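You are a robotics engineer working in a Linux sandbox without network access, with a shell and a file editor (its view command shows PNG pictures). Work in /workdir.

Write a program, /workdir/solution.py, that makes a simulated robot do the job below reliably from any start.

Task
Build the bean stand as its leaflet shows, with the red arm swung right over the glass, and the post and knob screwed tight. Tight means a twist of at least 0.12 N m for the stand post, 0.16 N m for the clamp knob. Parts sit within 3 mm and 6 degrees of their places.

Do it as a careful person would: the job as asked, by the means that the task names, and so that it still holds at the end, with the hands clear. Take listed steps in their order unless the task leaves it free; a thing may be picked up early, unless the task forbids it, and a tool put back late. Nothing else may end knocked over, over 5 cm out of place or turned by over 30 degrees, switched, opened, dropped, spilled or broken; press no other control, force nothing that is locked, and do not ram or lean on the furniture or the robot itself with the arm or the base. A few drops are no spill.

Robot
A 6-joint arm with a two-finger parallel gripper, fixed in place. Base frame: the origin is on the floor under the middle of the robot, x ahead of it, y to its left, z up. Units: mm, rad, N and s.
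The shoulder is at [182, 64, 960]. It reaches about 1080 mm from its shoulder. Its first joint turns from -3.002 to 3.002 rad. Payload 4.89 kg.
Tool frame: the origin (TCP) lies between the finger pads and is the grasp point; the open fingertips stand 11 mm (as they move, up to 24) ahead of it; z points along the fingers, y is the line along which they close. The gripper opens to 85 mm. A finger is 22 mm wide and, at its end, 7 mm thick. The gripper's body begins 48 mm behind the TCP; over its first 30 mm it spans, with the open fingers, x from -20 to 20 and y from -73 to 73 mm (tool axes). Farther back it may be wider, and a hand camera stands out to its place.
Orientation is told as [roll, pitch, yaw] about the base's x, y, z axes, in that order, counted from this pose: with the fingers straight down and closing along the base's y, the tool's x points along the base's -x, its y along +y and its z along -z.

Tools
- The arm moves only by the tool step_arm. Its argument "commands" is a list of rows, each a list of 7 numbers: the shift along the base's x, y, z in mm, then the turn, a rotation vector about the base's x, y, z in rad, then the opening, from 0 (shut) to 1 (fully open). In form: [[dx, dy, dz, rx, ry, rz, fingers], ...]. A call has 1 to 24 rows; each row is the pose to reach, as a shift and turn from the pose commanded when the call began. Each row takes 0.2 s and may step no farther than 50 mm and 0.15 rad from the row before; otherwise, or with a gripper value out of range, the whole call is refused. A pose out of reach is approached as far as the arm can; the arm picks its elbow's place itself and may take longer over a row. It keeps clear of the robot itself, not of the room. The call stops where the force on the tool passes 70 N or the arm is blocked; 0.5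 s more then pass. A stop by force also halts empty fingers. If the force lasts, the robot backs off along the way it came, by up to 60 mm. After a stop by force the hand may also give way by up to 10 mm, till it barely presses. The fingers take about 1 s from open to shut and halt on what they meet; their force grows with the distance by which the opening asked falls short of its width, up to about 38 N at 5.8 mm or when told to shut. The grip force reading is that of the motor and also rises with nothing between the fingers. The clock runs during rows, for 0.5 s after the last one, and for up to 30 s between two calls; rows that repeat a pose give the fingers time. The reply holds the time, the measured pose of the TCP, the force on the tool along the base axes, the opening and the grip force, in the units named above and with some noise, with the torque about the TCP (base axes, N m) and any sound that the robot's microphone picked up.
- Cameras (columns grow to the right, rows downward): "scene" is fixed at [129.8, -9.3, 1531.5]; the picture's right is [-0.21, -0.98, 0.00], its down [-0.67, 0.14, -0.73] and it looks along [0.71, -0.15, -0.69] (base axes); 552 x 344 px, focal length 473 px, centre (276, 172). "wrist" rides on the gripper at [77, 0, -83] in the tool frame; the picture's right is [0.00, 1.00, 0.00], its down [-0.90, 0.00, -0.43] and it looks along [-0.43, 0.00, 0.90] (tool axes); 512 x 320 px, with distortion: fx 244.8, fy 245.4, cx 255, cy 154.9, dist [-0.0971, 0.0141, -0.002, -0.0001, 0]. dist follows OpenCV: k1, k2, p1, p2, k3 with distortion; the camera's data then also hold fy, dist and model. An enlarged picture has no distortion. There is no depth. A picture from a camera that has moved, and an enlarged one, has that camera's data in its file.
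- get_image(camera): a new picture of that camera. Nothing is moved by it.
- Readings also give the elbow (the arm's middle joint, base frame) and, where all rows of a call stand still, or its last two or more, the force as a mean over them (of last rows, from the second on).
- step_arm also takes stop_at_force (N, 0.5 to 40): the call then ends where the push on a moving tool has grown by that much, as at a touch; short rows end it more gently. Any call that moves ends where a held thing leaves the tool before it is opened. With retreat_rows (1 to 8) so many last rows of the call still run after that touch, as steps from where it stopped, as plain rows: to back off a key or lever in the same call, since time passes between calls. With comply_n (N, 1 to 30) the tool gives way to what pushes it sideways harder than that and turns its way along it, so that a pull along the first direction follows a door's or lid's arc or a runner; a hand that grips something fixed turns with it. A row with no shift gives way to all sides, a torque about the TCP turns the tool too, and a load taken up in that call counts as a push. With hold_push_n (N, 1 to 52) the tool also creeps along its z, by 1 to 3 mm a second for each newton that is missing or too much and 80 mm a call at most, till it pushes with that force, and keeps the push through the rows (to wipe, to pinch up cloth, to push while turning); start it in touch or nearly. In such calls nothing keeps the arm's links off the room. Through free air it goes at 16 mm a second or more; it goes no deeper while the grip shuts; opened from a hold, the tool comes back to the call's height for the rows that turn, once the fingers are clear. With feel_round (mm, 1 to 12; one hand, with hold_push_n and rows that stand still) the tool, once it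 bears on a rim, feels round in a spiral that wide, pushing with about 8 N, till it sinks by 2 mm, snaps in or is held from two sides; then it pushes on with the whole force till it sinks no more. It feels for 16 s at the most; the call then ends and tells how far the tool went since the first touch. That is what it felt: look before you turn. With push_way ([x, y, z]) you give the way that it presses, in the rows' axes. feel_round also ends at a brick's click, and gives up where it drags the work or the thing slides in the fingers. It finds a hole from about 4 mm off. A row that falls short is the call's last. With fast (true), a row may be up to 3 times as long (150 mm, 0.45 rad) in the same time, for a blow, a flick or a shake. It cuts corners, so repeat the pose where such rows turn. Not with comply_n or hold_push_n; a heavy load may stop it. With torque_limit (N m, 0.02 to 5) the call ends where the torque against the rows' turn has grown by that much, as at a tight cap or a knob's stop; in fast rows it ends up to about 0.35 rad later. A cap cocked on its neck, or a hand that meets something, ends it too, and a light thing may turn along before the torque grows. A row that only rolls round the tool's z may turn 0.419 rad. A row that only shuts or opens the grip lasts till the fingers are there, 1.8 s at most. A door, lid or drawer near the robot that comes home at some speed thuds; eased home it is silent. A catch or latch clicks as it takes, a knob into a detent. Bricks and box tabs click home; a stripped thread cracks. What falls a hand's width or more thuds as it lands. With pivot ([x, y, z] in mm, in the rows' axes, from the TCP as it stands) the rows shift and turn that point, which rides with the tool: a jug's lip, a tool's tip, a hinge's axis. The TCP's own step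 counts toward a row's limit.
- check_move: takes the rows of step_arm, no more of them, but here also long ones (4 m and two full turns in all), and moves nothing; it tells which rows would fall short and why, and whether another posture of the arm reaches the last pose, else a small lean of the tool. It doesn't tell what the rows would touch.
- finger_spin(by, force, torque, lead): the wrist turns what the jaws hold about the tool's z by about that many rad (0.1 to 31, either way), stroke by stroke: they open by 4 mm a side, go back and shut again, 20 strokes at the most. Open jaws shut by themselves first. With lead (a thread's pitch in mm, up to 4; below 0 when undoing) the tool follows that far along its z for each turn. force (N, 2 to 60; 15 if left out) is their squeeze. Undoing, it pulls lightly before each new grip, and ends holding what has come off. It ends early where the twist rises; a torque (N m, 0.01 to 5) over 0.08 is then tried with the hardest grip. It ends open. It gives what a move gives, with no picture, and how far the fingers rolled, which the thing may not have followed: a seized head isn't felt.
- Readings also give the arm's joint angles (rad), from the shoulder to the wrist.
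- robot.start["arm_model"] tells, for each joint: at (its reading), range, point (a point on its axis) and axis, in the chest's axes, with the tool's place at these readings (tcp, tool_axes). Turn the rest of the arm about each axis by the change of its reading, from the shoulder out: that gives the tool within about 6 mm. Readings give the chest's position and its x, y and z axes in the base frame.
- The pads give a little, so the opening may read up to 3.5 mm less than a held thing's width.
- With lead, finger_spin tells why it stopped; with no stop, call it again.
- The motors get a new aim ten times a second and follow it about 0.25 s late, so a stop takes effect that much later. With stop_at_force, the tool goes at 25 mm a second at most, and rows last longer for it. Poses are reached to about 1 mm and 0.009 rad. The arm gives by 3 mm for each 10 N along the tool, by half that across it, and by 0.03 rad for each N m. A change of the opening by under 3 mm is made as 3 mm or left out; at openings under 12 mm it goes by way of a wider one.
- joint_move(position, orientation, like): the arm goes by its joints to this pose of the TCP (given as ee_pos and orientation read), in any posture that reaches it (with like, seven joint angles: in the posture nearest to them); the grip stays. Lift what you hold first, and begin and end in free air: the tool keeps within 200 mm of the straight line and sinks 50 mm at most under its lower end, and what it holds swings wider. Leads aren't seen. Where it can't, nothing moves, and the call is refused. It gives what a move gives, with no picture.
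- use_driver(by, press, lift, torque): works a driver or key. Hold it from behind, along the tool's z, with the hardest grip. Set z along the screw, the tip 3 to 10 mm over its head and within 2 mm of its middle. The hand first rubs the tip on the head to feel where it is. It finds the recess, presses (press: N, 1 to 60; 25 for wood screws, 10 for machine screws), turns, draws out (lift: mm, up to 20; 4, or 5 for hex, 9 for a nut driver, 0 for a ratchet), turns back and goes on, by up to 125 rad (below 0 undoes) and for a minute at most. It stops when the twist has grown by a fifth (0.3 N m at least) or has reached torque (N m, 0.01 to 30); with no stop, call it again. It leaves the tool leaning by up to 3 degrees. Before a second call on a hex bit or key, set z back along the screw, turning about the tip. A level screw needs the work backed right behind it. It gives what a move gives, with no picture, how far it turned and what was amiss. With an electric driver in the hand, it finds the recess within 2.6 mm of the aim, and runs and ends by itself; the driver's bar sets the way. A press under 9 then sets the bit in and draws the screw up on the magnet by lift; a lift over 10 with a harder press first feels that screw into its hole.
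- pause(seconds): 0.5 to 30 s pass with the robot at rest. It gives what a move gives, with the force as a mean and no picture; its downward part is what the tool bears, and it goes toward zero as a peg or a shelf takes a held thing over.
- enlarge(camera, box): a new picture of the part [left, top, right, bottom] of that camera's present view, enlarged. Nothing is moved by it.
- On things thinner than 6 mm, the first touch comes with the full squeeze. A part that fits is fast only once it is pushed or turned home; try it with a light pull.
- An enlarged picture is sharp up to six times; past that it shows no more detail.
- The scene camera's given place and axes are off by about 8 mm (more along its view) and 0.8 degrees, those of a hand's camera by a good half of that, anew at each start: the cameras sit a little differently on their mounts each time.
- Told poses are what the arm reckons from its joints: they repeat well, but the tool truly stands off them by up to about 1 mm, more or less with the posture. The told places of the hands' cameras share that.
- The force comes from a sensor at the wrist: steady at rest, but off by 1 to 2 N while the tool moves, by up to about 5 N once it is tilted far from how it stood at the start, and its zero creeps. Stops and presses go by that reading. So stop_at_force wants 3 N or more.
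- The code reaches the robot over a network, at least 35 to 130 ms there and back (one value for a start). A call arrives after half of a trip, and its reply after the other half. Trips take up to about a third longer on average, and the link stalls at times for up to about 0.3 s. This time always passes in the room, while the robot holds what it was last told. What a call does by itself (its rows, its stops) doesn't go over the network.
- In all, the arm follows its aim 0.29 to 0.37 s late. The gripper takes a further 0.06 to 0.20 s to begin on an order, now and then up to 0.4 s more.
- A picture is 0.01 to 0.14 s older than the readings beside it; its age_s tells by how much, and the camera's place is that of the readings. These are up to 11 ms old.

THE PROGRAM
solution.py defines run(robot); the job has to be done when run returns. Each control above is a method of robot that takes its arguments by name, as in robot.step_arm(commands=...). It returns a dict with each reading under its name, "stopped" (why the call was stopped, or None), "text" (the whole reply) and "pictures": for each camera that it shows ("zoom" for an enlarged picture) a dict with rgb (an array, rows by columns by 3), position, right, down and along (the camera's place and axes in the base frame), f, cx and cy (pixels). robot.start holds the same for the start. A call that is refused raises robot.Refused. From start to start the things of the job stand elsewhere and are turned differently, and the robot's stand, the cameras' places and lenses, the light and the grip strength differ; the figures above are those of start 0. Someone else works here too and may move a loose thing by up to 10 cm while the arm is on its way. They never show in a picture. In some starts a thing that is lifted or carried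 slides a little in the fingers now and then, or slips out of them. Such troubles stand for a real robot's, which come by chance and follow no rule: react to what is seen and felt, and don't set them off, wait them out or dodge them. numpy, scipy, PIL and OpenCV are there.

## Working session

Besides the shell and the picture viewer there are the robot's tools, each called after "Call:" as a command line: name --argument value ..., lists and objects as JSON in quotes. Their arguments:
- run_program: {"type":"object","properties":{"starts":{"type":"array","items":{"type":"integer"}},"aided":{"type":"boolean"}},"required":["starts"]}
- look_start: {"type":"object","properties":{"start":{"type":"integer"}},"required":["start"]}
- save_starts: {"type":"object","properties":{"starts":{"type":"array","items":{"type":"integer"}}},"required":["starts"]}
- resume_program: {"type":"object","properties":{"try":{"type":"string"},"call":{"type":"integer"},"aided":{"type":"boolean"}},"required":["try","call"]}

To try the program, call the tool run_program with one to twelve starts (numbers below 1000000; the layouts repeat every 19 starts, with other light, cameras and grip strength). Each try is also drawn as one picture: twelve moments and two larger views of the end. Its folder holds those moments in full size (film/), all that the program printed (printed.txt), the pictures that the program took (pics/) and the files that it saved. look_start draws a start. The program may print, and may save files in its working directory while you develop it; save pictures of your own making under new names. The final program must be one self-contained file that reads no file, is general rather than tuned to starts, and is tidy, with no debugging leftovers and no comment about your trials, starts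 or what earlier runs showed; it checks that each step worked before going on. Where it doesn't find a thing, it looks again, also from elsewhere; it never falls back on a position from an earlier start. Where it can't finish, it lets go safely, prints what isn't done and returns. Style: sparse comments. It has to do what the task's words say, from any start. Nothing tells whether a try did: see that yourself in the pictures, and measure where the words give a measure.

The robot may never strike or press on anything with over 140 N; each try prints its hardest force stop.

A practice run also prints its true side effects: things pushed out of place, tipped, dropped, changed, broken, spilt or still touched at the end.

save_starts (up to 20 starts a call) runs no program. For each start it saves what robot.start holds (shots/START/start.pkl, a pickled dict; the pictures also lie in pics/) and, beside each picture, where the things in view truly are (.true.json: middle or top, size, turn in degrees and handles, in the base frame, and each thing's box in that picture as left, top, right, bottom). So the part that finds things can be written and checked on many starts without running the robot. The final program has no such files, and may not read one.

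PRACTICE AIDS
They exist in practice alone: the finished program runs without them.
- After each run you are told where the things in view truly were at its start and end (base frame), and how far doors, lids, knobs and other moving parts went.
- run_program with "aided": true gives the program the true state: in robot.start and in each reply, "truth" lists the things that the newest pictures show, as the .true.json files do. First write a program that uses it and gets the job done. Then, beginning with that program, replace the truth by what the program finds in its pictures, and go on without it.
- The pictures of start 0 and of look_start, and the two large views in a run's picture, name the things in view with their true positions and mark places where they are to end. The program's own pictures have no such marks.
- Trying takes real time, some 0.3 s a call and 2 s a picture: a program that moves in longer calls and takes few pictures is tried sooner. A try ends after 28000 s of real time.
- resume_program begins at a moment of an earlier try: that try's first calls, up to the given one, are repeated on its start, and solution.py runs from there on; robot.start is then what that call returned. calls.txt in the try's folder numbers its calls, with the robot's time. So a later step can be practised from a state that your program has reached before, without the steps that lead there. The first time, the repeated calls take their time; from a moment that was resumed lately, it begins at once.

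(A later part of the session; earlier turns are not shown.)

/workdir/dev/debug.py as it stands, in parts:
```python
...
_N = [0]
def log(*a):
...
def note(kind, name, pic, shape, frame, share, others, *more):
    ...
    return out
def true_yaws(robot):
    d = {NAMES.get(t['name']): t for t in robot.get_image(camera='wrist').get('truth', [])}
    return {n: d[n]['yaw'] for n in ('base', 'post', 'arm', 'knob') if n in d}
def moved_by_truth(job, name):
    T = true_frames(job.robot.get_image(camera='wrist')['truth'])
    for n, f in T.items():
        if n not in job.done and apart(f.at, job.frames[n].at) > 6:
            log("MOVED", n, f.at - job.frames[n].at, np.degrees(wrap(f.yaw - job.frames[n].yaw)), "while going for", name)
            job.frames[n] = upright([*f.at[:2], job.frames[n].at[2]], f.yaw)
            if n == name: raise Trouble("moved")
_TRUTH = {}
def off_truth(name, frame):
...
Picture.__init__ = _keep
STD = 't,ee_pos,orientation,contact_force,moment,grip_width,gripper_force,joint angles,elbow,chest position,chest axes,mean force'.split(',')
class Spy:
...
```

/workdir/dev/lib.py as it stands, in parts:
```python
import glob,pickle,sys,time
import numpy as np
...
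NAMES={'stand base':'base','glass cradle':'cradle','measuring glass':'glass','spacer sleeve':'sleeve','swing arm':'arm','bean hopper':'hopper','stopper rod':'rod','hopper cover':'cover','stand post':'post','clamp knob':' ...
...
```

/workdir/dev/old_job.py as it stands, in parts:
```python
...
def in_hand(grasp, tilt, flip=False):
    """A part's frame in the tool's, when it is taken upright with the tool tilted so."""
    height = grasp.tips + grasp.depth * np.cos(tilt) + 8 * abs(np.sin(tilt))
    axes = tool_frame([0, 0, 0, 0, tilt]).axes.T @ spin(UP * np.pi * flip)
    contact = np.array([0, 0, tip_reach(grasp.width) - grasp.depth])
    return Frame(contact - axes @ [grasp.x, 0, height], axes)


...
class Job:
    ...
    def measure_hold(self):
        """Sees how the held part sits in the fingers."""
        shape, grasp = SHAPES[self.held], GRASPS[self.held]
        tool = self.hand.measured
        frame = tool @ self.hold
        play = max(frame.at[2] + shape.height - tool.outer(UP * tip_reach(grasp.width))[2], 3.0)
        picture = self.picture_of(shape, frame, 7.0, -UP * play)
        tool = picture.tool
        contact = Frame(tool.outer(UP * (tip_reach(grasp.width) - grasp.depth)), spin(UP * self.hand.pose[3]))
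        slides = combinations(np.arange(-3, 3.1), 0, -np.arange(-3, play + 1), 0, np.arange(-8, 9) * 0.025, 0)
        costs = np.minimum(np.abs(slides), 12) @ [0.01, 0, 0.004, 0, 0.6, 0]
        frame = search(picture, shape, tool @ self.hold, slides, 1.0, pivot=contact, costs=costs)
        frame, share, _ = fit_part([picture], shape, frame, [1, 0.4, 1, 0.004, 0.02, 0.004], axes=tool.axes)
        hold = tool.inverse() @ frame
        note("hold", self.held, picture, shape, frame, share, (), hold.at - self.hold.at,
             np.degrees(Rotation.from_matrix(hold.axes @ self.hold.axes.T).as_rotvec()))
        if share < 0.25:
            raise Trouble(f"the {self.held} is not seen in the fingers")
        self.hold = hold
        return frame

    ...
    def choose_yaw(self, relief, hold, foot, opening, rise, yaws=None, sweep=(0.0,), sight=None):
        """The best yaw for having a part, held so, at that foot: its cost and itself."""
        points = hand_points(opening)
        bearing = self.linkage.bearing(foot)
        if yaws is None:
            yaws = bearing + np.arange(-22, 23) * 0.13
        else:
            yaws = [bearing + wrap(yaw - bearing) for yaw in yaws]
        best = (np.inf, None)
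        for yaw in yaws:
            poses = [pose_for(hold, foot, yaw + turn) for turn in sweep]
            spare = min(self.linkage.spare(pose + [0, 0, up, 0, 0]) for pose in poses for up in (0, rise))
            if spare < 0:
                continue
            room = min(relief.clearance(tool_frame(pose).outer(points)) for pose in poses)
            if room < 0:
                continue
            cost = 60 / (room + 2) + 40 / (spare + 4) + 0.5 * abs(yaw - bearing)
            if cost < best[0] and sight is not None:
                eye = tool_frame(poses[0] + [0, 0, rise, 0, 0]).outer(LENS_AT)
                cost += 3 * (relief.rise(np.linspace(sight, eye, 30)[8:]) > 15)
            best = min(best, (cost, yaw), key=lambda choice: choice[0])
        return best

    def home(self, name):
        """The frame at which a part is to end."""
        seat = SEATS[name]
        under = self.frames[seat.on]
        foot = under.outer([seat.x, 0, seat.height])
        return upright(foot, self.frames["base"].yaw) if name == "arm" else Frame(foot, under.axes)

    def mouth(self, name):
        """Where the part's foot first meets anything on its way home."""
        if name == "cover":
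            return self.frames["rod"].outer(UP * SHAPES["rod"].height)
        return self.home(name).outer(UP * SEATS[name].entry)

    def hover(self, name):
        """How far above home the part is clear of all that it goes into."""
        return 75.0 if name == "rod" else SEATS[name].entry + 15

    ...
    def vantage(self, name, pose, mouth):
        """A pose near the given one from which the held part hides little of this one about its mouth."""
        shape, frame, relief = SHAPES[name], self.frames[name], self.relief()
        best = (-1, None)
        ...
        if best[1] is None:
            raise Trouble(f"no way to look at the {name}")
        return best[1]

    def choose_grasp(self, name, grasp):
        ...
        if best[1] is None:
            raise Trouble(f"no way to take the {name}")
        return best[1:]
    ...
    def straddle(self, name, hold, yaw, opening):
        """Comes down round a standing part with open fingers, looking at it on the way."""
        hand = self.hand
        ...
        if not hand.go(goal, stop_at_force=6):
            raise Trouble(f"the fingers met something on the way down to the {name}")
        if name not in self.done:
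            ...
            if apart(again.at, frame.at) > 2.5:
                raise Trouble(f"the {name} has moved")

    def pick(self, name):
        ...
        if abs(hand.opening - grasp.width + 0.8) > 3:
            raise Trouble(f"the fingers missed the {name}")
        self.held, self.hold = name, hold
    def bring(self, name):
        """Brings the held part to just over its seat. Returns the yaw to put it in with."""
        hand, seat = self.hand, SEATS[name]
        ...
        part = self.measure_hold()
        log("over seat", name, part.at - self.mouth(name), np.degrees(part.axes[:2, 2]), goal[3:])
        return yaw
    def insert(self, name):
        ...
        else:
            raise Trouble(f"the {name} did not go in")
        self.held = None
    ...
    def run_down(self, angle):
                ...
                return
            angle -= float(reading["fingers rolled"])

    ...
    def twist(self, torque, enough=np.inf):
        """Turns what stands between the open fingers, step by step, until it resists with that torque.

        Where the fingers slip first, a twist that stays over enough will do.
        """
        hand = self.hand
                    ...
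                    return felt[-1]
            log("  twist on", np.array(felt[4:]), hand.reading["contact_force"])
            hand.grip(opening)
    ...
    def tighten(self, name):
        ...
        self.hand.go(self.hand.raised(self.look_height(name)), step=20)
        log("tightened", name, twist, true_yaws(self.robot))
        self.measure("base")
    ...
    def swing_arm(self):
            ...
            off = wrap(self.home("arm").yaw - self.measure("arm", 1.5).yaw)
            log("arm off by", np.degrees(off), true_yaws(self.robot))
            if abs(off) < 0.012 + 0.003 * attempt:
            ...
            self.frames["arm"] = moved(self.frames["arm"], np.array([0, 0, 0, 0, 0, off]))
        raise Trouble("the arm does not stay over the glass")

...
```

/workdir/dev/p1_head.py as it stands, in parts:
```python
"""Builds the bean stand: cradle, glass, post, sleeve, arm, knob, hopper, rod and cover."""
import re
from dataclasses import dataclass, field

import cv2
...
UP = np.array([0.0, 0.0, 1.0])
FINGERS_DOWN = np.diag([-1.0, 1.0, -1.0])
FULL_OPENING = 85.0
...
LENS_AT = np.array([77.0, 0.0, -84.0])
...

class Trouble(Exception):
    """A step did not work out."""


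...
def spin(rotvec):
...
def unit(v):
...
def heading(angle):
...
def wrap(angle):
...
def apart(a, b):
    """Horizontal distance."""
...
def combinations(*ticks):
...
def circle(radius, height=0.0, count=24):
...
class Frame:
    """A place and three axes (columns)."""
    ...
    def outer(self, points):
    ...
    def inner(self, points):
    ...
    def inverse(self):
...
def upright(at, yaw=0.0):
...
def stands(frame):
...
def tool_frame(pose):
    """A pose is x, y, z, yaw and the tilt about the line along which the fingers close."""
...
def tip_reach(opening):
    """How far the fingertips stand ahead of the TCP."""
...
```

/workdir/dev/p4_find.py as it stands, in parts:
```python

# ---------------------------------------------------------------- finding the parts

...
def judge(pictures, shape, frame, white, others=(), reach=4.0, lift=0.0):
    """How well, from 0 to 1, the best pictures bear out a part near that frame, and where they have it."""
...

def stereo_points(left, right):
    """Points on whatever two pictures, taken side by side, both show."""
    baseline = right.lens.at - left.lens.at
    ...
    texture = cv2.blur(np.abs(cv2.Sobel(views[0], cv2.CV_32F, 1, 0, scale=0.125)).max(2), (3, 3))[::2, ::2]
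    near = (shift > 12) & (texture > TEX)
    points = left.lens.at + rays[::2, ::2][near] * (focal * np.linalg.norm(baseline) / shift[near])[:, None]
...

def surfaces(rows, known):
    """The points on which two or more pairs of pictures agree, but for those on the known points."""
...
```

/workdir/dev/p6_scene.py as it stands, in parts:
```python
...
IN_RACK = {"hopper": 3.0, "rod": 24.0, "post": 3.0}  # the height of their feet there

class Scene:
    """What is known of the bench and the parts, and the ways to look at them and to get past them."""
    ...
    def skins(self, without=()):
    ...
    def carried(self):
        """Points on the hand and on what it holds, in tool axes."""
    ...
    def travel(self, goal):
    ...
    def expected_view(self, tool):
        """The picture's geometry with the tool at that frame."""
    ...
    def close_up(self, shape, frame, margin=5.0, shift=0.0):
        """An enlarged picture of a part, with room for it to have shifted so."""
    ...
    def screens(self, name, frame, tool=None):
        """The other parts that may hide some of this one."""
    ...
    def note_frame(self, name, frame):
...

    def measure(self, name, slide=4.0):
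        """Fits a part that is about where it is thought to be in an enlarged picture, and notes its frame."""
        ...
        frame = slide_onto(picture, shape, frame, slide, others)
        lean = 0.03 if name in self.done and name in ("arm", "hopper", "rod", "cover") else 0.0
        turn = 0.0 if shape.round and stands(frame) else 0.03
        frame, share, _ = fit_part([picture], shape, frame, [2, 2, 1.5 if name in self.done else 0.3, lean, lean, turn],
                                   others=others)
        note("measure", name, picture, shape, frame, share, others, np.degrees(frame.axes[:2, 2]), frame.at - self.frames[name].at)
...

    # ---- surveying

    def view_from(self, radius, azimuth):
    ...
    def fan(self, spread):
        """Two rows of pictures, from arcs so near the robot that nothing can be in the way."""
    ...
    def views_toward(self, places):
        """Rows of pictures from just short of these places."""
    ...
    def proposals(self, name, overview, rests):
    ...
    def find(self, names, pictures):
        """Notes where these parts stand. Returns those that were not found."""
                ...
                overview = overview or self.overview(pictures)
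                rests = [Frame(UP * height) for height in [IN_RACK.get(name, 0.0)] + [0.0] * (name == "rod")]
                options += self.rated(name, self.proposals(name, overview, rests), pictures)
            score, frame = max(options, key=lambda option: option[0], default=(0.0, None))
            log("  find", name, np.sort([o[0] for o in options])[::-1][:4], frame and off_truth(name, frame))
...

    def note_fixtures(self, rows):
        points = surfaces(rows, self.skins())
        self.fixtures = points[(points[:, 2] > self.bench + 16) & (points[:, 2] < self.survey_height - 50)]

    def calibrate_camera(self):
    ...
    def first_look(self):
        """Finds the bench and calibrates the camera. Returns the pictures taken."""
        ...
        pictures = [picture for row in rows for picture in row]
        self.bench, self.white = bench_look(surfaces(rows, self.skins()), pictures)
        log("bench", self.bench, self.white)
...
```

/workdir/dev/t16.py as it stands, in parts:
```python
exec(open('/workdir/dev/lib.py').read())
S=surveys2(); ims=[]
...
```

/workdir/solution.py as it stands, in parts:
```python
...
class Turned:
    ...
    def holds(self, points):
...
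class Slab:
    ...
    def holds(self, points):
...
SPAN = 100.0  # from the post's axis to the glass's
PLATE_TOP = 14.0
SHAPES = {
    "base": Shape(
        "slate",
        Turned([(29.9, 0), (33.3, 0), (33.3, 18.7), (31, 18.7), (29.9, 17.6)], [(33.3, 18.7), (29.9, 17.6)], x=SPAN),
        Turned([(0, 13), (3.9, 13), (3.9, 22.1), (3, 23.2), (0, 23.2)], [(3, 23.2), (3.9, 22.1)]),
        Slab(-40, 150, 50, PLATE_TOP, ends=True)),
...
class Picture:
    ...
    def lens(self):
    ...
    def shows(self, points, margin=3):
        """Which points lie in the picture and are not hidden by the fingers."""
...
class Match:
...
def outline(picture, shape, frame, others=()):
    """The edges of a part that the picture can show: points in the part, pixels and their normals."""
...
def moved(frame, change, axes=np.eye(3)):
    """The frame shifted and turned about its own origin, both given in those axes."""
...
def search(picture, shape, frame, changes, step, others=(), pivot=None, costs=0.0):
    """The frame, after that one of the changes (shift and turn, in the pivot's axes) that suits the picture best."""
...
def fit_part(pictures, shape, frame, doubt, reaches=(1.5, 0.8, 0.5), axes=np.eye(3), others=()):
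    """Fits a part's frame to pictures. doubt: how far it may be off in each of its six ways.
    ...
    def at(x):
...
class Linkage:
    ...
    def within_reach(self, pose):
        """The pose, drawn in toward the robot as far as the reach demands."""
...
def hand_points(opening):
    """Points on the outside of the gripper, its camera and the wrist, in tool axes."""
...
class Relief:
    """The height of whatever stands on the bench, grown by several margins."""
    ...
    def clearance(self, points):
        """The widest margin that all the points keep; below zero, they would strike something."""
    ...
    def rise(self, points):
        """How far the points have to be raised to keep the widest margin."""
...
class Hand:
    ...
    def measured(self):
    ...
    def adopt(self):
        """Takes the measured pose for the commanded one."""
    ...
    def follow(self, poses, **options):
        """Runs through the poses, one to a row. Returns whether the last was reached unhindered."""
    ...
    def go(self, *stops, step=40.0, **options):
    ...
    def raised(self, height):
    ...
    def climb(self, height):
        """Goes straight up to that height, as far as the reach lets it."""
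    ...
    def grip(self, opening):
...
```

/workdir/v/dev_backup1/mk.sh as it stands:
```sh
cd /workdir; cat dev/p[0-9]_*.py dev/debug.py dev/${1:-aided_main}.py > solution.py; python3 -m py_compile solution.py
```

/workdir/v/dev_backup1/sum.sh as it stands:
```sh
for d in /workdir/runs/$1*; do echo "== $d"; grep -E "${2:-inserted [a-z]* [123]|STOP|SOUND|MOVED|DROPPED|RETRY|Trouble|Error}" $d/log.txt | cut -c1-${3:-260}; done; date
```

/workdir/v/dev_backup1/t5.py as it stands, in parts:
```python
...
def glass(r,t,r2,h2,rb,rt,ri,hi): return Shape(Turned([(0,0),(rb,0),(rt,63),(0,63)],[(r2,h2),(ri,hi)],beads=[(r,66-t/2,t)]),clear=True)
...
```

```bash
cd /workdir; python3 - <<'E'
p='dev/p4_find.py'; s=open(p).read()
s=s.replace('''def stereo_points(left, right):
    """Points on whatever two pictures, taken side by side, both show."""''','''def stereo_points(left, right, contrast):
    """Points on whatever two pictures, taken side by side, both show with at least that contrast."""''')
s=s.replace("(texture > TEX)","(texture >= contrast)").replace("def surfaces(rows, known):","def surfaces(rows, known, contrast):").replace("stereo_points(left, right)\n","stereo_points(left, right, contrast)\n")
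s+='''

def slope_beyond(points):
    """More points up the plane on which these lie: a leaning leaflet rises past what the pictures show of it."""
    chosen = points
    for _ in range(3):
        normal = np.linalg.eigh(np.cov(chosen.T))[1][:, 0]
        off = np.abs((points - chosen.mean(0)) @ normal)
        chosen = points[off <= max(np.percentile(off, 70), 25)]
    uphill = unit(UP - normal * normal[2])
    return np.vstack([chosen + uphill * distance for distance in np.arange(20, 260, 20)])
'''
open(p,'w').write(s)

p='dev/p6_scene.py'; s=open(p).read()
s=s.replace('''        points = surfaces(rows, self.skins())
        self.fixtures = points[(points[:, 2] > self.bench + 16) & (points[:, 2] < self.survey_height - 50)]
''','''        points = surfaces(rows, self.skins(), 4.5)
        points = points[(points[:, 2] > self.bench + 14) & (points[:, 2] < self.survey_height - 50)]
        points = points[cKDTree(points).query(points, 8)[0][:, -1] < 6]
        tall = points[points[:, 2] > self.bench + 110]
        self.fixtures = np.vstack([points, slope_beyond(tall)]) if len(tall) > 300 else points
''').replace("surfaces(rows, self.skins()), pictures)","surfaces(rows, self.skins(), 0), pictures)")
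s=s.replace('''    def measure(self, name, slide=4.0):''','''    def measure(self, name, slide=4.0, seated=False):''')
s=s.replace('''        lean = 0.03 if name in self.done and name in ("arm", "hopper", "rod", "cover") else 0.0
''','''        seated = seated or name in self.done
        lean = 0.03 if seated and name in ("arm", "hopper", "rod", "cover") else 0.0
''').replace('''fit_part([picture], shape, frame, [2, 2, 1.5 if name in self.done else 0.3, lean, lean, turn],
                                   others=others)''','''fit_part([picture], shape, frame, [2, 2, 1.5 if seated else 0.3, lean, lean, turn], others=others)''')
s=s.replace('''    # ---- surveying
''','''    def viewpoints(self, point):
        """Poses from which the camera looks down on that point from near by, best first."""
        relief, points, found = self.relief(), self.carried(), []
        for turn in np.arange(-7, 8) * 0.4:
            pose = np.array([*point + UP * 110, self.linkage.bearing(point) + turn, 0.0])
            pose = self.linkage.within_reach(pose)
            pose[2] += max(relief.rise(tool_frame(pose).outer(points)), 0)
            pose = self.linkage.within_reach(pose)
            tool = tool_frame(pose)
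            view = self.expected_view(tool)
            if self.linkage.spare(pose) >= 0 and relief.clearance(tool.outer(points)) >= 10 and view.shows(point):
                hidden = relief.clearance(np.linspace(point, view.lens.at, 30)[9:]) < 0
                found.append((np.linalg.norm(view.lens.at - point) + 150 * hidden + 10 * abs(turn), pose))
        if not found:
            raise Trouble("no way to have a close look")
        return [pose for _, pose in sorted(found, key=lambda option: option[0])]

    def check_neighbours(self):
        """Makes sure that the loose parts in view still stand where they stood."""
        picture, relief = self.view(), Relief(self.fixtures, self.bench)
        for name, frame in self.frames.items():
            shape = SHAPES[name]
            sight = np.linspace(frame.outer(shape.middle), picture.lens.at, 30)[3:]
            if name in (*self.done, "post") or picture.shows(frame.outer(shape.spots)).mean() < 0.8 or relief.clearance(sight) < 0:
                continue
            others = self.screens(name, frame)
            if len(outline(picture, shape, frame, others)[0]) > 0.7 * len(outline(picture, shape, frame)[0]):
                score = judge([picture], shape, frame, self.white, others)[0]
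                log("  neighbour", name, score)
                if score < 0.15:
                    raise Trouble(f"the {name} is not where it was")

    # ---- surveying
''')
s=s.replace('''                rests = [Frame(UP * height) for height in [IN_RACK.get(name, 0.0)] + [0.0] * (name == "rod")]
                options += self.rated(name, self.proposals(name, overview, rests), pictures)
''','''                options += self.rated(name, self.proposals(name, overview, standing_rests(name)), pictures)
''')
s=s.replace('''class Scene:''','''def standing_rests(name):
    return [Frame(UP * height) for height in [IN_RACK.get(name, 0.0)] + [0.0] * (name == "rod")]


class Scene:''')
s=s.replace('''    def note_fixtures(''','''    def relocate(self, name, rows):
        """Finds a part however it lies, and makes sure of it from close by. Returns whether it was found."""
        shape, pictures = SHAPES[name], sum(rows, [])
        overview = self.overview(pictures)
        rests = standing_rests(name) + [rest for rest in shape.falls if name != "sleeve" or rest.axes[2, 2] > -0.9]
        frames = self.proposals(name, overview, rests) + [self.frames[name]] * 1 if name in self.frames else self.proposals(name, overview, rests)
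        if name != "base" and "base" in self.frames:
            plate = SHAPES["base"].bodies[-1]
            frames += [frame for frame in self.proposals(name, overview, [Frame(UP * PLATE_TOP) @ rest for rest in rests])
                       if plate.holds(self.frames["base"].inner(frame.outer(shape.middle)) * [1, 1, 0] + UP)]
        options = [option for option in self.rated(name, frames, pictures) if option[0] > 0.12]
        log("  relocate", name, [(round(s, 2), f.outer(shape.middle).round(), round(np.degrees(np.arccos(f.axes[2, 2])))) for s, f in options[:8]], true_middle(name))
        for _ in range(3):
            if not options:
                break
            middle = options[0][1].outer(shape.middle)
            here = [frame for _, frame in options if apart(frame.outer(shape.middle), middle) < 25]
            options = [option for option in options if apart(option[1].outer(shape.middle), middle) >= 25]
            frame = self.look_closely(name, here)
            if frame:
                self.note_frame(name, frame)
                return True
        return False

    def look_closely(self, name, frames):
        """That one of the frames which two enlarged pictures bear out best, fitted to them; or None."""
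        shape, pictures = SHAPES[name], []
        poses = self.viewpoints(frames[0].outer(shape.middle))
        for pose in [poses[0]] + [pose for pose in poses if abs(wrap(pose[3] - poses[0][3])) > 1.1][:1]:
            self.travel(pose)
            pictures.append(self.close_up(shape, frames[0], 22))
        best = (0.0, None)
        keep_close(self, name, frames, pictures)
        for frame in frames:
            others = self.screens(name, frame)
            score, frame = judge(pictures, shape, frame, self.white, others, lift=4.0)
            lean = 0.0 if stands(frame) else 0.05
            turn = 0.0 if shape.round and stands(frame) else 0.05
            frame, share, matches = fit_part(pictures, shape, frame, [2, 2, 2, lean, lean, turn], others=others)
            evidence = (share - 0.3) * sum(len(match.points) for match in matches)
            note("close", name, pictures[0], shape, frame, share, others, score, evidence, np.degrees(np.arccos(frame.axes[2, 2])))
            if score > 0.15 and evidence > best[0]:
                best = (evidence, frame)
        return best[1]

    def note_fixtures(''')
s+='''
    def survey(self, doubtful=(), rows=None):
        """Brings all up to date. The doubtful parts may have fallen, and are looked at from close by."""
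        for spread in (0.45, 0.85):
            rows = rows or self.fan(spread)
            loose = [name for name in SHAPES if name not in (self.held, *self.done, *doubtful)]
            missing = self.find(loose, sum(rows, []))
            rows += self.views_toward([frame.at for name, frame in self.frames.items()
                                       if name in (*doubtful, *missing) or name in loose
                                       and apart(frame.at, self.linkage.pivot) > 760])
            missing = self.find(loose, sum(rows, []))
            self.note_fixtures(rows)
            if doubtful or missing:
                doubtful = [name for name in (*doubtful, *missing) if not self.relocate(name, rows)]
                self.note_fixtures(rows)
            if not doubtful:
                return
            rows = None
        raise Trouble(f"the {doubtful[0]} cannot be found")
'''
open(p,'w').write(s)
p='dev/p1_head.py'; s=open(p).read()
s=s.replace('''class Trouble(Exception):
    """A step did not work out."""
''','''class Trouble(Exception):
    """A step did not work out."""
''')
open(p,'w').write(s)
E
cat > dev/p7_job.py <<'E'

# ---------------------------------------------------------------- the job

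@dataclass
class Grasp:
    width: float  # between the pads
    tips: float  # height of the fingertips over the part's foot
    depth: float  # from the fingertips to the middle of the contact
    x: float = 0.0  # along the part
    shut: float = 0.0  # the opening asked for


@dataclass
class Seat:
    on: str  # the part that takes it
    x: float  # where along that part
    height: float  # of its foot over that part's foot, when home
    entry: float  # how far above home it first meets anything
    turns: float = 0.0  # of its thread


GRASPS = {
    "cradle": Grasp(58, 8.5, 8), "glass": Grasp(57, 47, 18, shut=52), "post": Grasp(12, 82, 18),
    "sleeve": Grasp(21.5, 8, 11), "arm": Grasp(14, 3.5, 5, x=50), "knob": Grasp(35.7, 5, 7),
    "hopper": Grasp(56, 58, 13), "rod": Grasp(12, 76, 14), "cover": Grasp(23.5, 12.5, 5.5),
}
POST_BY_ITS_BODY = Grasp(20, 63.5, 4)
ARM_BY_ITS_RING = Grasp(38, 2, 6, x=SPAN)
FALLEN_GRASPS = {
    "cradle": Grasp(58, 14, 6), "glass": Grasp(53.5, 42, 8, shut=47), "post": Grasp(20, 50, 6),
    "sleeve": Grasp(21.5, 19, 5), "knob": Grasp(35.7, 14, 4), "hopper": Grasp(56, 67, 10), "rod": Grasp(12, 60, 6),
    "cover": Grasp(23.5, 18, 3),
}

# In the leaflet's order.
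SEATS = {
    "cradle": Seat("base", SPAN, 14.2, 5), "glass": Seat("cradle", 0, 4.2, 20),
    "post": Seat("base", 0, 14.3, 9.5, turns=3), "sleeve": Seat("post", 0, 71.2, 61),
    "arm": Seat("post", 0, 101.2, 31), "knob": Seat("post", 0, 122.8, 9.5, turns=6),
    "hopper": Seat("arm", SPAN, -16.0, 30), "rod": Seat("hopper", 0, 22.0, 12), "cover": Seat("hopper", 0, 78.8, 49),
}
THREAD_PITCH = 1.25
SNUG, FIRM = 0.11, 0.25
TIGHT = {"post": 0.12, "knob": 0.16}
ATTEMPTS = 5


def in_hand(grasp, tilt, flip=False):
    """A part's frame in the tool's, when it is taken upright with the tool tilted so."""
    height = grasp.tips + grasp.depth * np.cos(tilt) + 8 * abs(np.sin(tilt))
    axes = tool_frame([0, 0, 0, 0, tilt]).axes.T @ spin(UP * np.pi * flip)
    contact = np.array([0, 0, tip_reach(grasp.width) - grasp.depth])
    return Frame(contact - axes @ [grasp.x, 0, height], axes)


def hold_tilt(hold):
    """The tool's tilt when the part that it holds so is upright."""
    axis = FINGERS_DOWN @ hold.axes[:, 2]
    return -np.arctan2(axis[0], axis[2])


def pose_for(hold, foot, yaw, lean=0.0):
    """The pose that has a held part's foot at that point: upright, or leaning toward the fingers' level."""
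    tilt = hold_tilt(hold)
    pose = np.array([0, 0, 0, yaw, tilt - np.sign(tilt) * lean])
    pose[:3] = foot - tool_frame(pose).outer(hold.at)
    return pose


def cheapest(options):
    """Of options that begin with their cost, the cheapest one that is possible at all; or None."""
    return min((option for option in options if option[0] < np.inf), key=lambda option: option[0], default=None)


class Job(Scene):
    def __init__(self, robot):
        super().__init__(robot)
        self.grasp = None
        self.free_spots = None
        self.blocked = []

    # ---- planning

    def home(self, name):
        """The frame at which a part is to end."""
        seat = SEATS[name]
        under = self.frames[seat.on]
        foot = under.outer([seat.x, 0, seat.height])
        return upright(foot, self.frames["base"].yaw) if name == "arm" else Frame(foot, under.axes)

    def is_home(self, name):
        """Whether the part is on its seat, be it still at the start of its thread."""
        frame, home = self.frames[name], self.home(name)
        return (name != self.held and stands(frame) and apart(frame.at, home.at) < 4
                and -4 < frame.at[2] - home.at[2] < 2.5 + SEATS[name].turns * THREAD_PITCH)

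    def mouth(self, name):
        """Where the part's foot first meets anything on its way home."""
        if name == "cover":
            return self.frames["rod"].outer(UP * SHAPES["rod"].height)
        return self.home(name).outer(UP * SEATS[name].entry)

    def hover(self, name):
        """How far above home the part is clear of all that it goes into."""
        return 75.0 if name == "rod" else SEATS[name].entry + 15

    def look_height(self, name):
        return SHAPES[name].height - GRASPS[name].tips + 45

    def pose_cost(self, relief, poses, points, rise):
        """The cost of having the hand at these poses and that far above: low with room and reach to spare."""
        spare = min(self.linkage.spare(pose + [0, 0, up, 0, 0]) for pose in poses for up in (0, rise))
        room = min(relief.clearance(tool_frame(pose).outer(points)) for pose in poses) if spare >= 0 else -1
        if room < 0:
            return np.inf
        tool = tool_frame(poses[0])
        tried = sum(apart(tool.at, old.at) < 20 and abs(tool.axes[:, 1] @ old.axes[:, 1]) > 0.85 for old in self.blocked)
        return 60 / (room + 2) + 40 / (spare + 4) + 0.5 * abs(poses[0][3] - self.linkage.bearing(poses[0])) + 12 * tried

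    def choose_yaw(self, relief, hold, foot, opening, rise, yaws=None, sweep=(0.0,), sight=None, lean=0.0):
        """The best yaw for having a part, held so, at that foot: its cost and itself."""
        points = hand_points(opening)
        bearing = self.linkage.bearing(foot)
        best = (np.inf, None)
        for yaw in bearing + (np.arange(-22, 23) * 0.13 if yaws is None else wrap(np.array(yaws) - bearing)):
            poses = [pose_for(hold, foot, yaw + turn, lean) for turn in sweep]
            cost = self.pose_cost(relief, poses, points, rise)
            if cost < best[0] and sight is not None:
                eye = tool_frame(poses[0] + [0, 0, rise, 0, 0]).outer(LENS_AT)
                cost += 3 * (relief.rise(np.linspace(sight, eye, 30)[8:]) > 15)
            if cost < best[0]:
                best = (cost, yaw)
        return best

    def choose_place(self, name, hold):
        """The cost and the yaw of putting a part, held so, in its seat."""
        seat, home = SEATS[name], self.home(name)
        if abs(hold_tilt(hold)) > (0.06 if seat.turns else 0.85):
            return np.inf, None
        yaws = [home.yaw - (tool_frame(pose_for(hold, home.at, 0.0)) @ hold).yaw] if name == "arm" else None
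        sweep = (0.0, -0.9, -1.8, -2.6) if seat.turns else (0.0,)
        in_line = [other for other in self.done if apart(self.frames[other].at, home.at) < 15]
        relief = self.relief([name, "base", *in_line])
        return self.choose_yaw(relief, hold, home.at, GRASPS[name].width + 14, self.hover(name), yaws, sweep)

    def choose_spot(self, name, hold, width, lean):
        """The cost and the pose of putting a held part down on the bench, leaning by no more than it did."""
        shape, relief, options = SHAPES[name], self.relief([name]), []
        spread = circle(shape.length / 2 if not shape.round or lean > 0.3 else shape.bodies[0].radius, 3)
        spread = np.vstack([spread * [k, k, 1] for k in (0.3, 0.65, 1)])
        rated = [(relief.rise(spot + spread) + 0.02 * abs(apart(spot, self.linkage.pivot) - 680), spot)
                 for spot in self.free_spots]
        spots = []
        for _, spot in sorted(rated, key=lambda option: option[0]):
            if len(spots) < 5 and relief.clearance(spot + spread * [0.6, 0.6, 1]) >= 3 and all(apart(spot, other) > 50 for other in spots):
                spots.append(spot)
        for rest in sorted([Frame(np.zeros(3))] + shape.falls, key=lambda rest: -rest.axes[2, 2]):
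            resting = np.arccos(np.clip(rest.axes[2, 2], -1, 1))
            if options or resting > lean + 0.1:
                break
            for spot in spots:
                inward = self.linkage.bearing(spot) + np.pi
                foot = spot + UP * rest.at[2] + heading(inward) * rest.at[0]
                yaws = inward + np.pi * (hold_tilt(hold) > 0) + np.arange(-3, 4) * 0.2 if resting else None
                cost, yaw = self.choose_yaw(relief, hold, foot, min(width + 18, FULL_OPENING), 80, yaws, lean=resting)
                if yaw is not None:
                    options.append((cost + 40 * resting, pose_for(hold, foot, yaw, resting)))
        return cheapest(options) or (np.inf, None)

    def choose_grasp(self, name, grasp, onward=None):
        """The hold and the yaw for taking a standing part. onward: the cost of what follows, for a hold."""
        frame, relief = self.frames[name], self.relief([name])
        best = (np.inf, None, None)
        for tilt in (0.0, 0.15, -0.15, 0.3, -0.3, 0.42, -0.42, 0.52, 0.62, 0.72):
            for flip in (False, True) if name == "arm" else (False,):
                cost = 12 * abs(tilt) + 2 * flip
                if cost + 5 > best[0]:
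                    continue
                hold = in_hand(grasp, tilt, flip)
                yaws = [frame.yaw - np.pi * flip] if name == "arm" else None
                taking, yaw = self.choose_yaw(relief, hold, frame.at, min(grasp.width + 22, FULL_OPENING),
                                              self.look_height(name), yaws, sight=frame.at + UP * SHAPES[name].height)
                if yaw is not None:
                    cost += taking + (onward(hold) if onward else 0)
                    best = min(best, (cost, hold, yaw), key=lambda choice: choice[0])
        if best[1] is None:
            raise Trouble(f"no way to take the {name}")
        return best[1:]

    def choose_fallen_grasp(self, name):
        """The hold and the pose for taking a part that is not upright, slantwise, so that it can be raised."""
        if name not in FALLEN_GRASPS:
            raise Trouble(f"the {name} has fallen over")
        shape, grasp, frame = SHAPES[name], FALLEN_GRASPS[name], self.frames[name]
        relief, points = self.relief([name]), hand_points(min(grasp.width + 18, FULL_OPENING))
        lean = np.arccos(np.clip(frame.axes[2, 2], -1, 1))
        frames = [frame]
        if name == "sleeve":
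            frames.append(frame @ Frame(UP * shape.height, FINGERS_DOWN))
        floor, options = frame.outer(shape.skin)[:, 2].min(), []
        for frame in frames:
            contact = frame.outer(UP * grasp.tips)
            towards = [np.arctan2(frame.axes[1, 2], frame.axes[0, 2])] if lean < 2.9 else np.arange(6) * np.pi / 3
            for toward, side, slant in combinations(towards, [1, -1], [0, 0.5, 0.65, 0.8, 0.95]):
                depth = min(grasp.depth, (contact[2] - floor - 2 - 11 * np.sin(slant)) / np.cos(slant))
                bearing = self.linkage.bearing(contact)
                pose = np.array([0, 0, 0, bearing + wrap(toward + np.pi * (side < 0) - bearing), side * slant])
                pose[:3] = contact - tool_frame(pose).outer(UP * (tip_reach(grasp.width) - depth))
                cost = self.pose_cost(relief, [pose], points, 70) + max(-depth, 0)
                if cost < np.inf:
                    hold = tool_frame(pose).inverse() @ frame
                    options.append((cost + self.choose_spot(name, hold, grasp.width, lean)[0], hold, pose))
        if not cheapest(options):
            raise Trouble(f"no way to take the fallen {name}")
        return cheapest(options)[1:]

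    def vantage(self, name, pose, mouth):
        """A pose near the given one from which the held part hides little of this one about its mouth."""
        shape, frame, relief, options = SHAPES[name], self.frames[name], self.relief(), []
        for back, side in [(45, 0), (30, 0), (30, 35), (30, -35), (0, 50), (0, -50), (-25, 55), (-25, -55), (0, 0)]:
            shifted = pose + [*(heading(pose[3]) * back + heading(pose[3] + np.pi / 2) * side), 0, 0]
            shifted[2] += max(relief.rise(tool_frame(shifted).outer(self.carried())) - 10, 0)
            if self.linkage.spare(shifted) >= 0:
                tool = tool_frame(shifted)
                points = outline(self.expected_view(tool), shape, frame, self.screens(name, frame, tool))[0]
                seen = np.sum(np.linalg.norm(frame.outer(points) - mouth, axis=1) < 40)
                options.append((-seen * (1 - abs(side) / 500 - (shifted[2] - pose[2]) / 300), shifted))
        if not options:
            raise Trouble(f"no way to look at the {name}")
        return cheapest(options)[1]

    # ---- taking and putting down

    def measure_hold(self):
        """Sees how the held part, which is about upright, sits in the fingers."""
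        shape, reach = SHAPES[self.held], tip_reach(self.grasp.width)
        tool = self.hand.measured
        frame = tool @ self.hold
        play = max(frame.at[2] + shape.height - tool.outer(UP * reach)[2], 3.0)
        picture = self.close_up(shape, frame, 7.0, -UP * play)
        tool = picture.tool
        contact = Frame(tool.outer(UP * (reach - self.grasp.depth)), spin(UP * self.hand.pose[3]))
        slides = combinations(np.arange(-3, 3.1), 0, -np.arange(-3, play + 1), 0, np.arange(-8, 9) * 0.025, 0)
        costs = np.minimum(np.abs(slides), 12) @ [0.01, 0, 0.004, 0, 0.6, 0]
        frame = search(picture, shape, tool @ self.hold, slides, 1.0, pivot=contact, costs=costs)
        frame, share, _ = fit_part([picture], shape, frame, [1, 0.4, 1, 0.004, 0.02, 0.004], axes=tool.axes)
        hold = tool.inverse() @ frame
        note("hold", self.held, picture, shape, frame, share, (), hold.at - self.hold.at, np.degrees(Rotation.from_matrix(hold.axes @ self.hold.axes.T).as_rotvec()))
        if share < 0.25:
            raise Trouble(f"the {self.held} is not seen in the fingers")
        self.hold = hold

    def come_down(self, name, goal):
        if not self.hand.go(goal, stop_at_force=6):
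            self.blocked.append(tool_frame(goal))
            raise Trouble(f"the fingers met something on the way down to the {name}")

    def straddle(self, name, hold, yaw, opening):
        """Comes down round a standing part with open fingers, looking at it on the way."""
        hand, before = self.hand, self.frames[name]
        hand.grip(opening)
        above = np.array([0, 0, self.look_height(name), 0, 0])
        self.travel(pose_for(hold, before.at, yaw) + above)
        frame = self.measure(name, 6.0)
        if name not in self.done and not self.retrying:
            self.check_neighbours()
        goal = pose_for(hold, frame.at, yaw + wrap(frame.yaw - before.yaw) * (name == "arm"))
        hand.go(goal + above, goal + above - [0, 0, 35, 0, 0])
        self.come_down(name, goal)
        if name not in self.done and apart(self.measure(name, 3.0).at, frame.at) > 2.5:
            raise Trouble(f"the {name} has moved")

    def close_on(self, name, grasp, hold):
        self.hand.grip(grasp.shut)
        log("gripped", name, self.hand.measured.inner(self.frames[name].at) - hold.at, self.hand.opening, self.hand.reading["gripper_force"], self.hand.pose[3:])
        if abs(self.hand.opening - grasp.width + 0.8) > 3:
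            raise Trouble(f"the fingers missed the {name}")
        self.held, self.hold, self.grasp = name, hold, grasp

    def pick(self, name):
        """Takes a standing part: such that it can be put in as it is held, if there is a way."""
        grasp = GRASPS[name]
        try:
            hold, yaw = self.choose_grasp(name, grasp, lambda hold: self.choose_place(name, hold)[0])
        except Trouble:
            hold, yaw = self.choose_grasp(name, grasp, lambda hold: self.choose_spot(name, hold, grasp.width, 0.0)[0])
        self.straddle(name, hold, yaw, grasp.width + 22)
        self.close_on(name, grasp, hold)

    def pick_fallen(self, name):
        hold, goal = self.choose_fallen_grasp(name)
        self.hand.grip(FALLEN_GRASPS[name].width + 18)
        self.travel(goal + [0, 0, 70, 0, 0])
        self.come_down(name, goal)
        self.close_on(name, FALLEN_GRASPS[name], hold)

    def set_down(self):
        """Puts the held part on a free spot of the bench, upright if there is a way."""
        hand, name, width = self.hand, self.held, self.grasp.width
        lean = np.arccos(np.clip((hand.measured @ self.hold).axes[2, 2], -1, 1))
        goal = self.choose_spot(name, self.hold, width, lean)[1]
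        if goal is None:
            raise Trouble(f"no room to put the {name} down")
        self.travel(goal + [0, 0, 50, 0, 0])
        planned = tool_frame(goal) @ self.hold
        if stands(planned):
            with suppress(Trouble):
                self.measure_hold()
            goal = pose_for(self.hold, planned.at, goal[3])
            hand.go(goal + [0, 0, 50, 0, 0])
        hand.go(goal - [0, 0, 4, 0, 0], step=5, stop_at_force=4)
        frame = hand.measured @ self.hold
        log("set down", name, frame.at - planned.at, np.degrees(np.arccos(frame.axes[2, 2])), goal[3:])
        self.frames[name], self.held = Frame(np.array([*frame.at[:2], planned.at[2]]), planned.axes), None
        if stands(planned):
            self.frames[name] = upright(self.frames[name].at, frame.yaw)
        hand.grip(width + 18)
        hand.climb(hand.pose[2] + 80)
        if not stands(planned):
            self.frames[name] = self.look_closely(name, [self.frames[name]]) or self.frames[name]

    def fetch(self, name):
        """Takes a part such that it can be put in, if need be by way of a better place on the bench."""
        for _ in range(4):
            if not self.held:
                (self.pick if stands(self.frames[name]) else self.pick_fallen)(name)
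            if self.grasp is GRASPS[name] and self.choose_place(name, self.hold)[1] is not None:
                return
            self.set_down()
        raise Trouble(f"no way to hold the {name} for putting it in")

    # ---- putting in

    def bring(self, name):
        """Brings the held part to just over its seat. Returns the yaw to put it in with."""
        hand, seat = self.hand, SEATS[name]
        yaw = self.choose_place(name, self.hold)[1]
        guide = "rod" if name == "cover" else seat.on
        over = pose_for(self.hold, self.home(name).at + UP * self.hover(name), yaw)
        self.travel(self.vantage(guide, over, self.mouth(name)))
        for other in dict.fromkeys(["base"] * (name == "arm") + [seat.on, guide]):
            self.measure(other)
        self.measure_hold()
        if self.choose_place(name, self.hold)[1] is None:
            raise Trouble(f"the {name} has slid too far in the fingers")
        if name == "arm":
            yaw += wrap(self.home(name).yaw - (tool_frame(pose_for(self.hold, UP, yaw)) @ self.hold).yaw)
        goal = pose_for(self.hold, self.mouth(name) + UP * 4, yaw)
        above = [*goal[:2], max(hand.pose[2], goal[2]), *goal[3:]]
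        hand.go(hand.raised(above[2] - hand.pose[2]), above, *[goal] * (name != "rod"), step=20)
        self.measure_hold()
        log("over seat", name, (hand.measured @ self.hold).at - self.mouth(name), goal[3:])
        return yaw

    def insert(self, name):
        hand, seat = self.hand, SEATS[name]
        yaw = self.bring(name)
        home, mouth = self.home(name), self.mouth(name)
        hand.go(pose_for(self.hold, mouth + UP * 3, yaw), step=5, stop_at_force=6)
        way = unit(home.at - mouth)
        for attempt in range(4):
            depth = (home.at - (hand.measured @ self.hold).at) @ way + 4
            if attempt % 2 == 0:
                hand.go(hand.pose + [*(way * depth), 0, 0], step=5, stop_at_force=8, comply_n=1.5)
            else:
                hand.follow([hand.pose] * 4, hold_push_n=8, feel_round=1.5 + attempt, push_way=[*map(float, way)])
            hand.adopt()
            short = (hand.measured @ self.hold).at - home.at
            log("inserted", name, attempt, short, hand.reading["contact_force"])
            if short[2] < seat.turns * THREAD_PITCH + 3.5:
                break
        else:
            raise Trouble(f"the {name} did not go in")
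        self.frames[name], self.held = home, None
        if seat.turns:
            self.run_down(2 * np.pi * seat.turns - 1.8)
            if name == "knob":
                self.twist(SNUG)
        hand.grip(GRASPS[name].width + 14)
        hand.go(hand.raised(self.look_height(name) - 15 + 25 * (name in ("sleeve", "cover"))), step=20)
        frame = self.measure(name, 3.0, seated=True)
        log("placed", name, frame.at - home.at, np.degrees(frame.axes[:2, 2]), np.degrees(wrap(frame.yaw - home.yaw)))

    def fit(self, name):
        if not self.is_home(name):
            self.fetch(name)
            self.insert(name)
        if not self.is_home(name):
            raise Trouble(f"the {name} does not sit in its place")
        self.done.append(name)

    # ---- screwing

    def run_down(self, angle):
        """Spins the part between the fingers down the free length of its thread."""
        while angle > 0.3:
            reading = self.robot.finger_spin(by=min(angle, 15.6), force=25, torque=0.08, lead=THREAD_PITCH)
            self.hand.reading = reading
            self.hand.adopt()
            log(reading["text"].splitlines()[-2:], self.hand.pose)
            if "stopped" in reading["text"]:
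                return
            angle -= max(float(reading["fingers rolled"]), 0.5)

    def felt_twist(self, pauses=2):
        readings = [self.hand.reading] + [self.robot.pause(seconds=0.5) for _ in range(pauses)]
        return float(np.mean([reading["moment"][2] for reading in readings]))

    def twist(self, torque, enough=np.inf, snug=False):
        """Turns what stands between the open fingers, step by step, until it resists with that torque.

        Where the fingers slip first, a twist that passes enough again and again will do.
        """
        hand, opening, felt = self.hand, self.hand.opening, [0.0]
        first = self.linkage.bearing(hand.pose) + 1.6
        advance = -np.array([0, 0, THREAD_PITCH / (2 * np.pi), 1, 0])
        for _ in range(3):
            hand.go([*hand.pose[:3], first, 0.0])
            rest = self.felt_twist(5)
            hand.grip(0)
            while hand.pose[3] > first - 3.2:
                hand.go(hand.pose + advance * (0.07 if snug or max(felt) > 0.09 else 0.22))
                felt.append(self.felt_twist() - rest)
                if felt[-1] > torque or sum(value > enough for value in felt) > 3:
                    log("  twist", np.array(felt[-14:]), len(felt), hand.reading["contact_force"])
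                    hand.grip(opening)
                    return
            log("  twist on", np.array(felt[-14:]), hand.reading["contact_force"])
            hand.grip(opening)
        raise Trouble("the thread does not come tight")

    def tighten(self, name):
        grasp = POST_BY_ITS_BODY if name == "post" else GRASPS[name]
        hold = in_hand(grasp, 0.0)
        self.straddle(name, hold, self.choose_place(name, hold)[1], grasp.width + 14)
        gap = self.frames[name].at[2] - self.home(name).at[2]
        if gap > 2:
            self.run_down(2 * np.pi * gap / THREAD_PITCH)
            self.hand.grip(grasp.width + 14)
        self.twist(FIRM, 1.2 * TIGHT[name], snug=name == "knob" and gap <= 2)
        self.hand.go(self.hand.raised(self.look_height(name)), step=20)
        log("tightened", name, true_yaws(self.robot))
        self.frames[name] = self.home(name)
        self.measure("base")
        gap = self.measure(name).at[2] - self.home(name).at[2]
        log("placed", name, self.frames[name].at - self.home(name).at)
        if gap > 2.5:
            raise Trouble(f"the {name} is not screwed right down")

    def swing_arm(self, lead=0.0):
        """Swings the arm over the glass, and by the lead beyond. Returns whether it had to be moved."""
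        hand, more = self.hand, 0.0
        for attempt in range(4):
            hold, yaw = self.choose_grasp("arm", ARM_BY_ITS_RING)
            self.travel(self.linkage.within_reach(
                pose_for(hold, self.frames["arm"].at, yaw) + [0, 0, self.look_height("arm") + 20, 0, 0]))
            self.measure("base")
            arm = upright(self.frames["arm"].at, self.frames["arm"].yaw)
            picture = self.close_up(SHAPES["arm"], arm, 25)
            turns = combinations(0, 0, [-1, 0, 1], 0, [0, 0.025, 0.05], np.arange(-0.3, 0.3, 0.008))
            self.frames["arm"] = search(picture, SHAPES["arm"], arm, turns, 1.2, self.screens("arm", arm), arm)
            off = wrap(self.home("arm").yaw + lead - self.measure("arm", 1.5).yaw)
            log("arm off by", np.degrees(off), true_yaws(self.robot))
            if abs(off) < 0.013 + 0.003 * attempt:
                return attempt > 0
            more += np.clip(off, -0.02, 0.02) * (attempt > 0)
            self.straddle("arm", hold, yaw + wrap(self.frames["arm"].yaw - arm.yaw), ARM_BY_ITS_RING.width + 14)
            hand.grip(0)
            off = wrap(self.home("arm").yaw + lead - self.frames["arm"].yaw)
            arc = [pose_for(hold, self.frames["arm"].at, hand.pose[3] + turn) for turn in np.linspace(0, off + more, 6)]
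            hand.follow(arc + arc[-1:], stop_at_force=6)
            hand.grip(ARM_BY_ITS_RING.width + 14)
            self.frames["arm"] = moved(self.frames["arm"], np.array([0, 0, 0, 0, 0, off]))
        raise Trouble("the arm does not stay over the glass")

    def clamp_arm(self):
        """Tightens the knob with the arm over the glass. The knob drags the arm along a little."""
        self.swing_arm(lead=0.01)
        for _ in range(3):
            self.tighten("knob")
            if not self.swing_arm():
                return
        raise Trouble("the arm does not stay over the glass")

    # ---- the whole

    def begin(self):
        self.survey(rows=self.first_look())
        places = np.array([frame.at[:2] for frame in self.frames.values()])
        spots = combinations(*(np.arange(low, high, 20) for low, high in zip(places.min(0), places.max(0))), self.bench)
        self.free_spots = spots[Delaunay(places).find_simplex(spots[:, :2]) >= 0]

    def recover(self, name, trouble):
        """Gets the hand clear after a trouble with that part, and looks anew at how things stand."""
        hand = self.hand
        hand.adopt()
        if self.held and (isinstance(trouble, Dropped) or hand.opening < self.grasp.width - 4.5):
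            over_seat = apart((hand.measured @ self.hold).at, self.home(name).at) < 20
            self.frames[name] = self.home(name) if over_seat else upright([*hand.pose[:2], self.bench])
            self.held = None
        if not self.held:
            hand.grip(max(hand.opening, GRASPS[name].width) + 14)
        hand.climb(self.survey_height)
        if not self.held:
            hand.grip(FULL_OPENING)
        self.survey([name] * (name not in (self.held, *self.done)))

    def persist(self, name, step):
        """Does a step with that part, and begins it anew after each trouble."""
        trouble = None
        for attempt in range(ATTEMPTS):
            self.retrying = attempt > 0
            try:
                if trouble and name:
                    self.recover(name, trouble)
                if self.held and attempt > 1:
                    self.set_down()
                return step()
            except (Trouble, ValueError, self.robot.Refused) as error:
                trouble = error
                print(f"Trouble: {trouble}.")
                log("RETRY", repr(trouble), self.hand.reading["t"], self.hand.pose, "" if isinstance(trouble, Trouble) else traceback.format_exc())
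        raise Trouble(str(trouble))

    def withdraw(self):
        """Puts down whatever is held, and takes the hand away."""
        hand = self.hand
        hand.adopt()
        if self.held:
            with suppress(Trouble, ValueError, self.robot.Refused):
                hand.climb(self.survey_height)
                self.set_down()
        if self.held:
            with suppress(Dropped):
                hand.go(hand.raised(self.bench - hand.pose[2]), step=5, stop_at_force=4)
        hand.grip(hand.opening + 14)
        hand.climb(self.survey_height)


def run(robot):
    job = Job(robot)
    steps = [(None, "finding the parts", job.begin)]
    for name in SEATS:
        steps.append((name, f"fitting the {name}", partial(job.fit, name)))
        if name == "post":
            steps.append((name, "screwing the post tight", partial(job.tighten, name)))
        if name == "knob":
            steps.append((name, "clamping the arm over the glass", job.clamp_arm))
    try:
        while steps:
            job.persist(steps[0][0], steps[0][2])
            steps.pop(0)
        print("The bean stand is built.")
    except Trouble as trouble:
        print(f"Stopped: {trouble}. Not done: {', '.join(words for _, words, _ in steps)}.")
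    job.withdraw()
E
python3 - <<'E'
p='/workdir/dev/p1_head.py'; s=open(p).read()
s=s.replace("import re\nfrom dataclasses import dataclass, field\n","from contextlib import suppress\nfrom dataclasses import dataclass, field\nfrom functools import partial\n")
open(p,'w').write(s)
p='/workdir/dev/lib.py'; s=open(p).read()
s=s.replace("import glob,pickle,sys,time","import glob,pickle,sys,time,re,traceback")
open(p,'w').write(s)
p='/workdir/dev/debug.py'; s=open(p).read()
i=s.index("def moved_by_truth"); j=s.index("_TRUTH = {}")
s=s[:i]+'''def true_middle(name):
    return [(t['centre'], t.get('size'), t['foot_top_z']) for t in _TRUTH.values() if NAMES.get(t['name']) == name]
def keep_close(job, name, frames, pictures):
    pickle.dump(dict(name=name, frames=[(f.at, f.axes) for f in frames], pictures=[(p.data, p.blocks) for p in pictures], error=job.mount.error, white=job.white, bench=job.bench,
                     known={n: (f.at, f.axes) for n, f in job.frames.items()}, truth=true_middle(name)), open(f'close{_N[0]:03d}.pkl', 'wb'))
_fix = Scene.note_fixtures
_S = [0]
def _kept(job, rows):
    _fix(job, rows); _S[0] += 1
    pickle.dump(dict(rows=[[p.data for p in r] for r in rows], T=list(_TRUTH.values()), pivot=job.linkage.pivot, error=job.mount.error, bench=job.bench, white=job.white, done=job.done,
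                     frames={n: (f.at, f.axes) for n, f in job.frames.items()}, fixtures=job.fixtures), open('survey2.pkl' if _S[0] < 3 else f'again{_S[0]}.pkl', 'wb'))
Scene.note_fixtures = _kept
'''+s[j:]
s=s.replace("def true_yaws(robot):\n","def true_yaws(robot):\n    if not _TRUTH: return ''\n")
open(p,'w').write(s)
E
cat > dev/main.py <<'E'
_run = run
def run(robot):
    try:
        _run(Spy(robot))
    except Exception as e:
        log(traceback.format_exc()); print('FAILED', repr(e))
E
sed -i 's/aided_main/main/' dev/mk.sh; sh dev/mk.sh; python3 -m pyflakes solution.py 2>/dev/null | head
```

```text
(no output)
```

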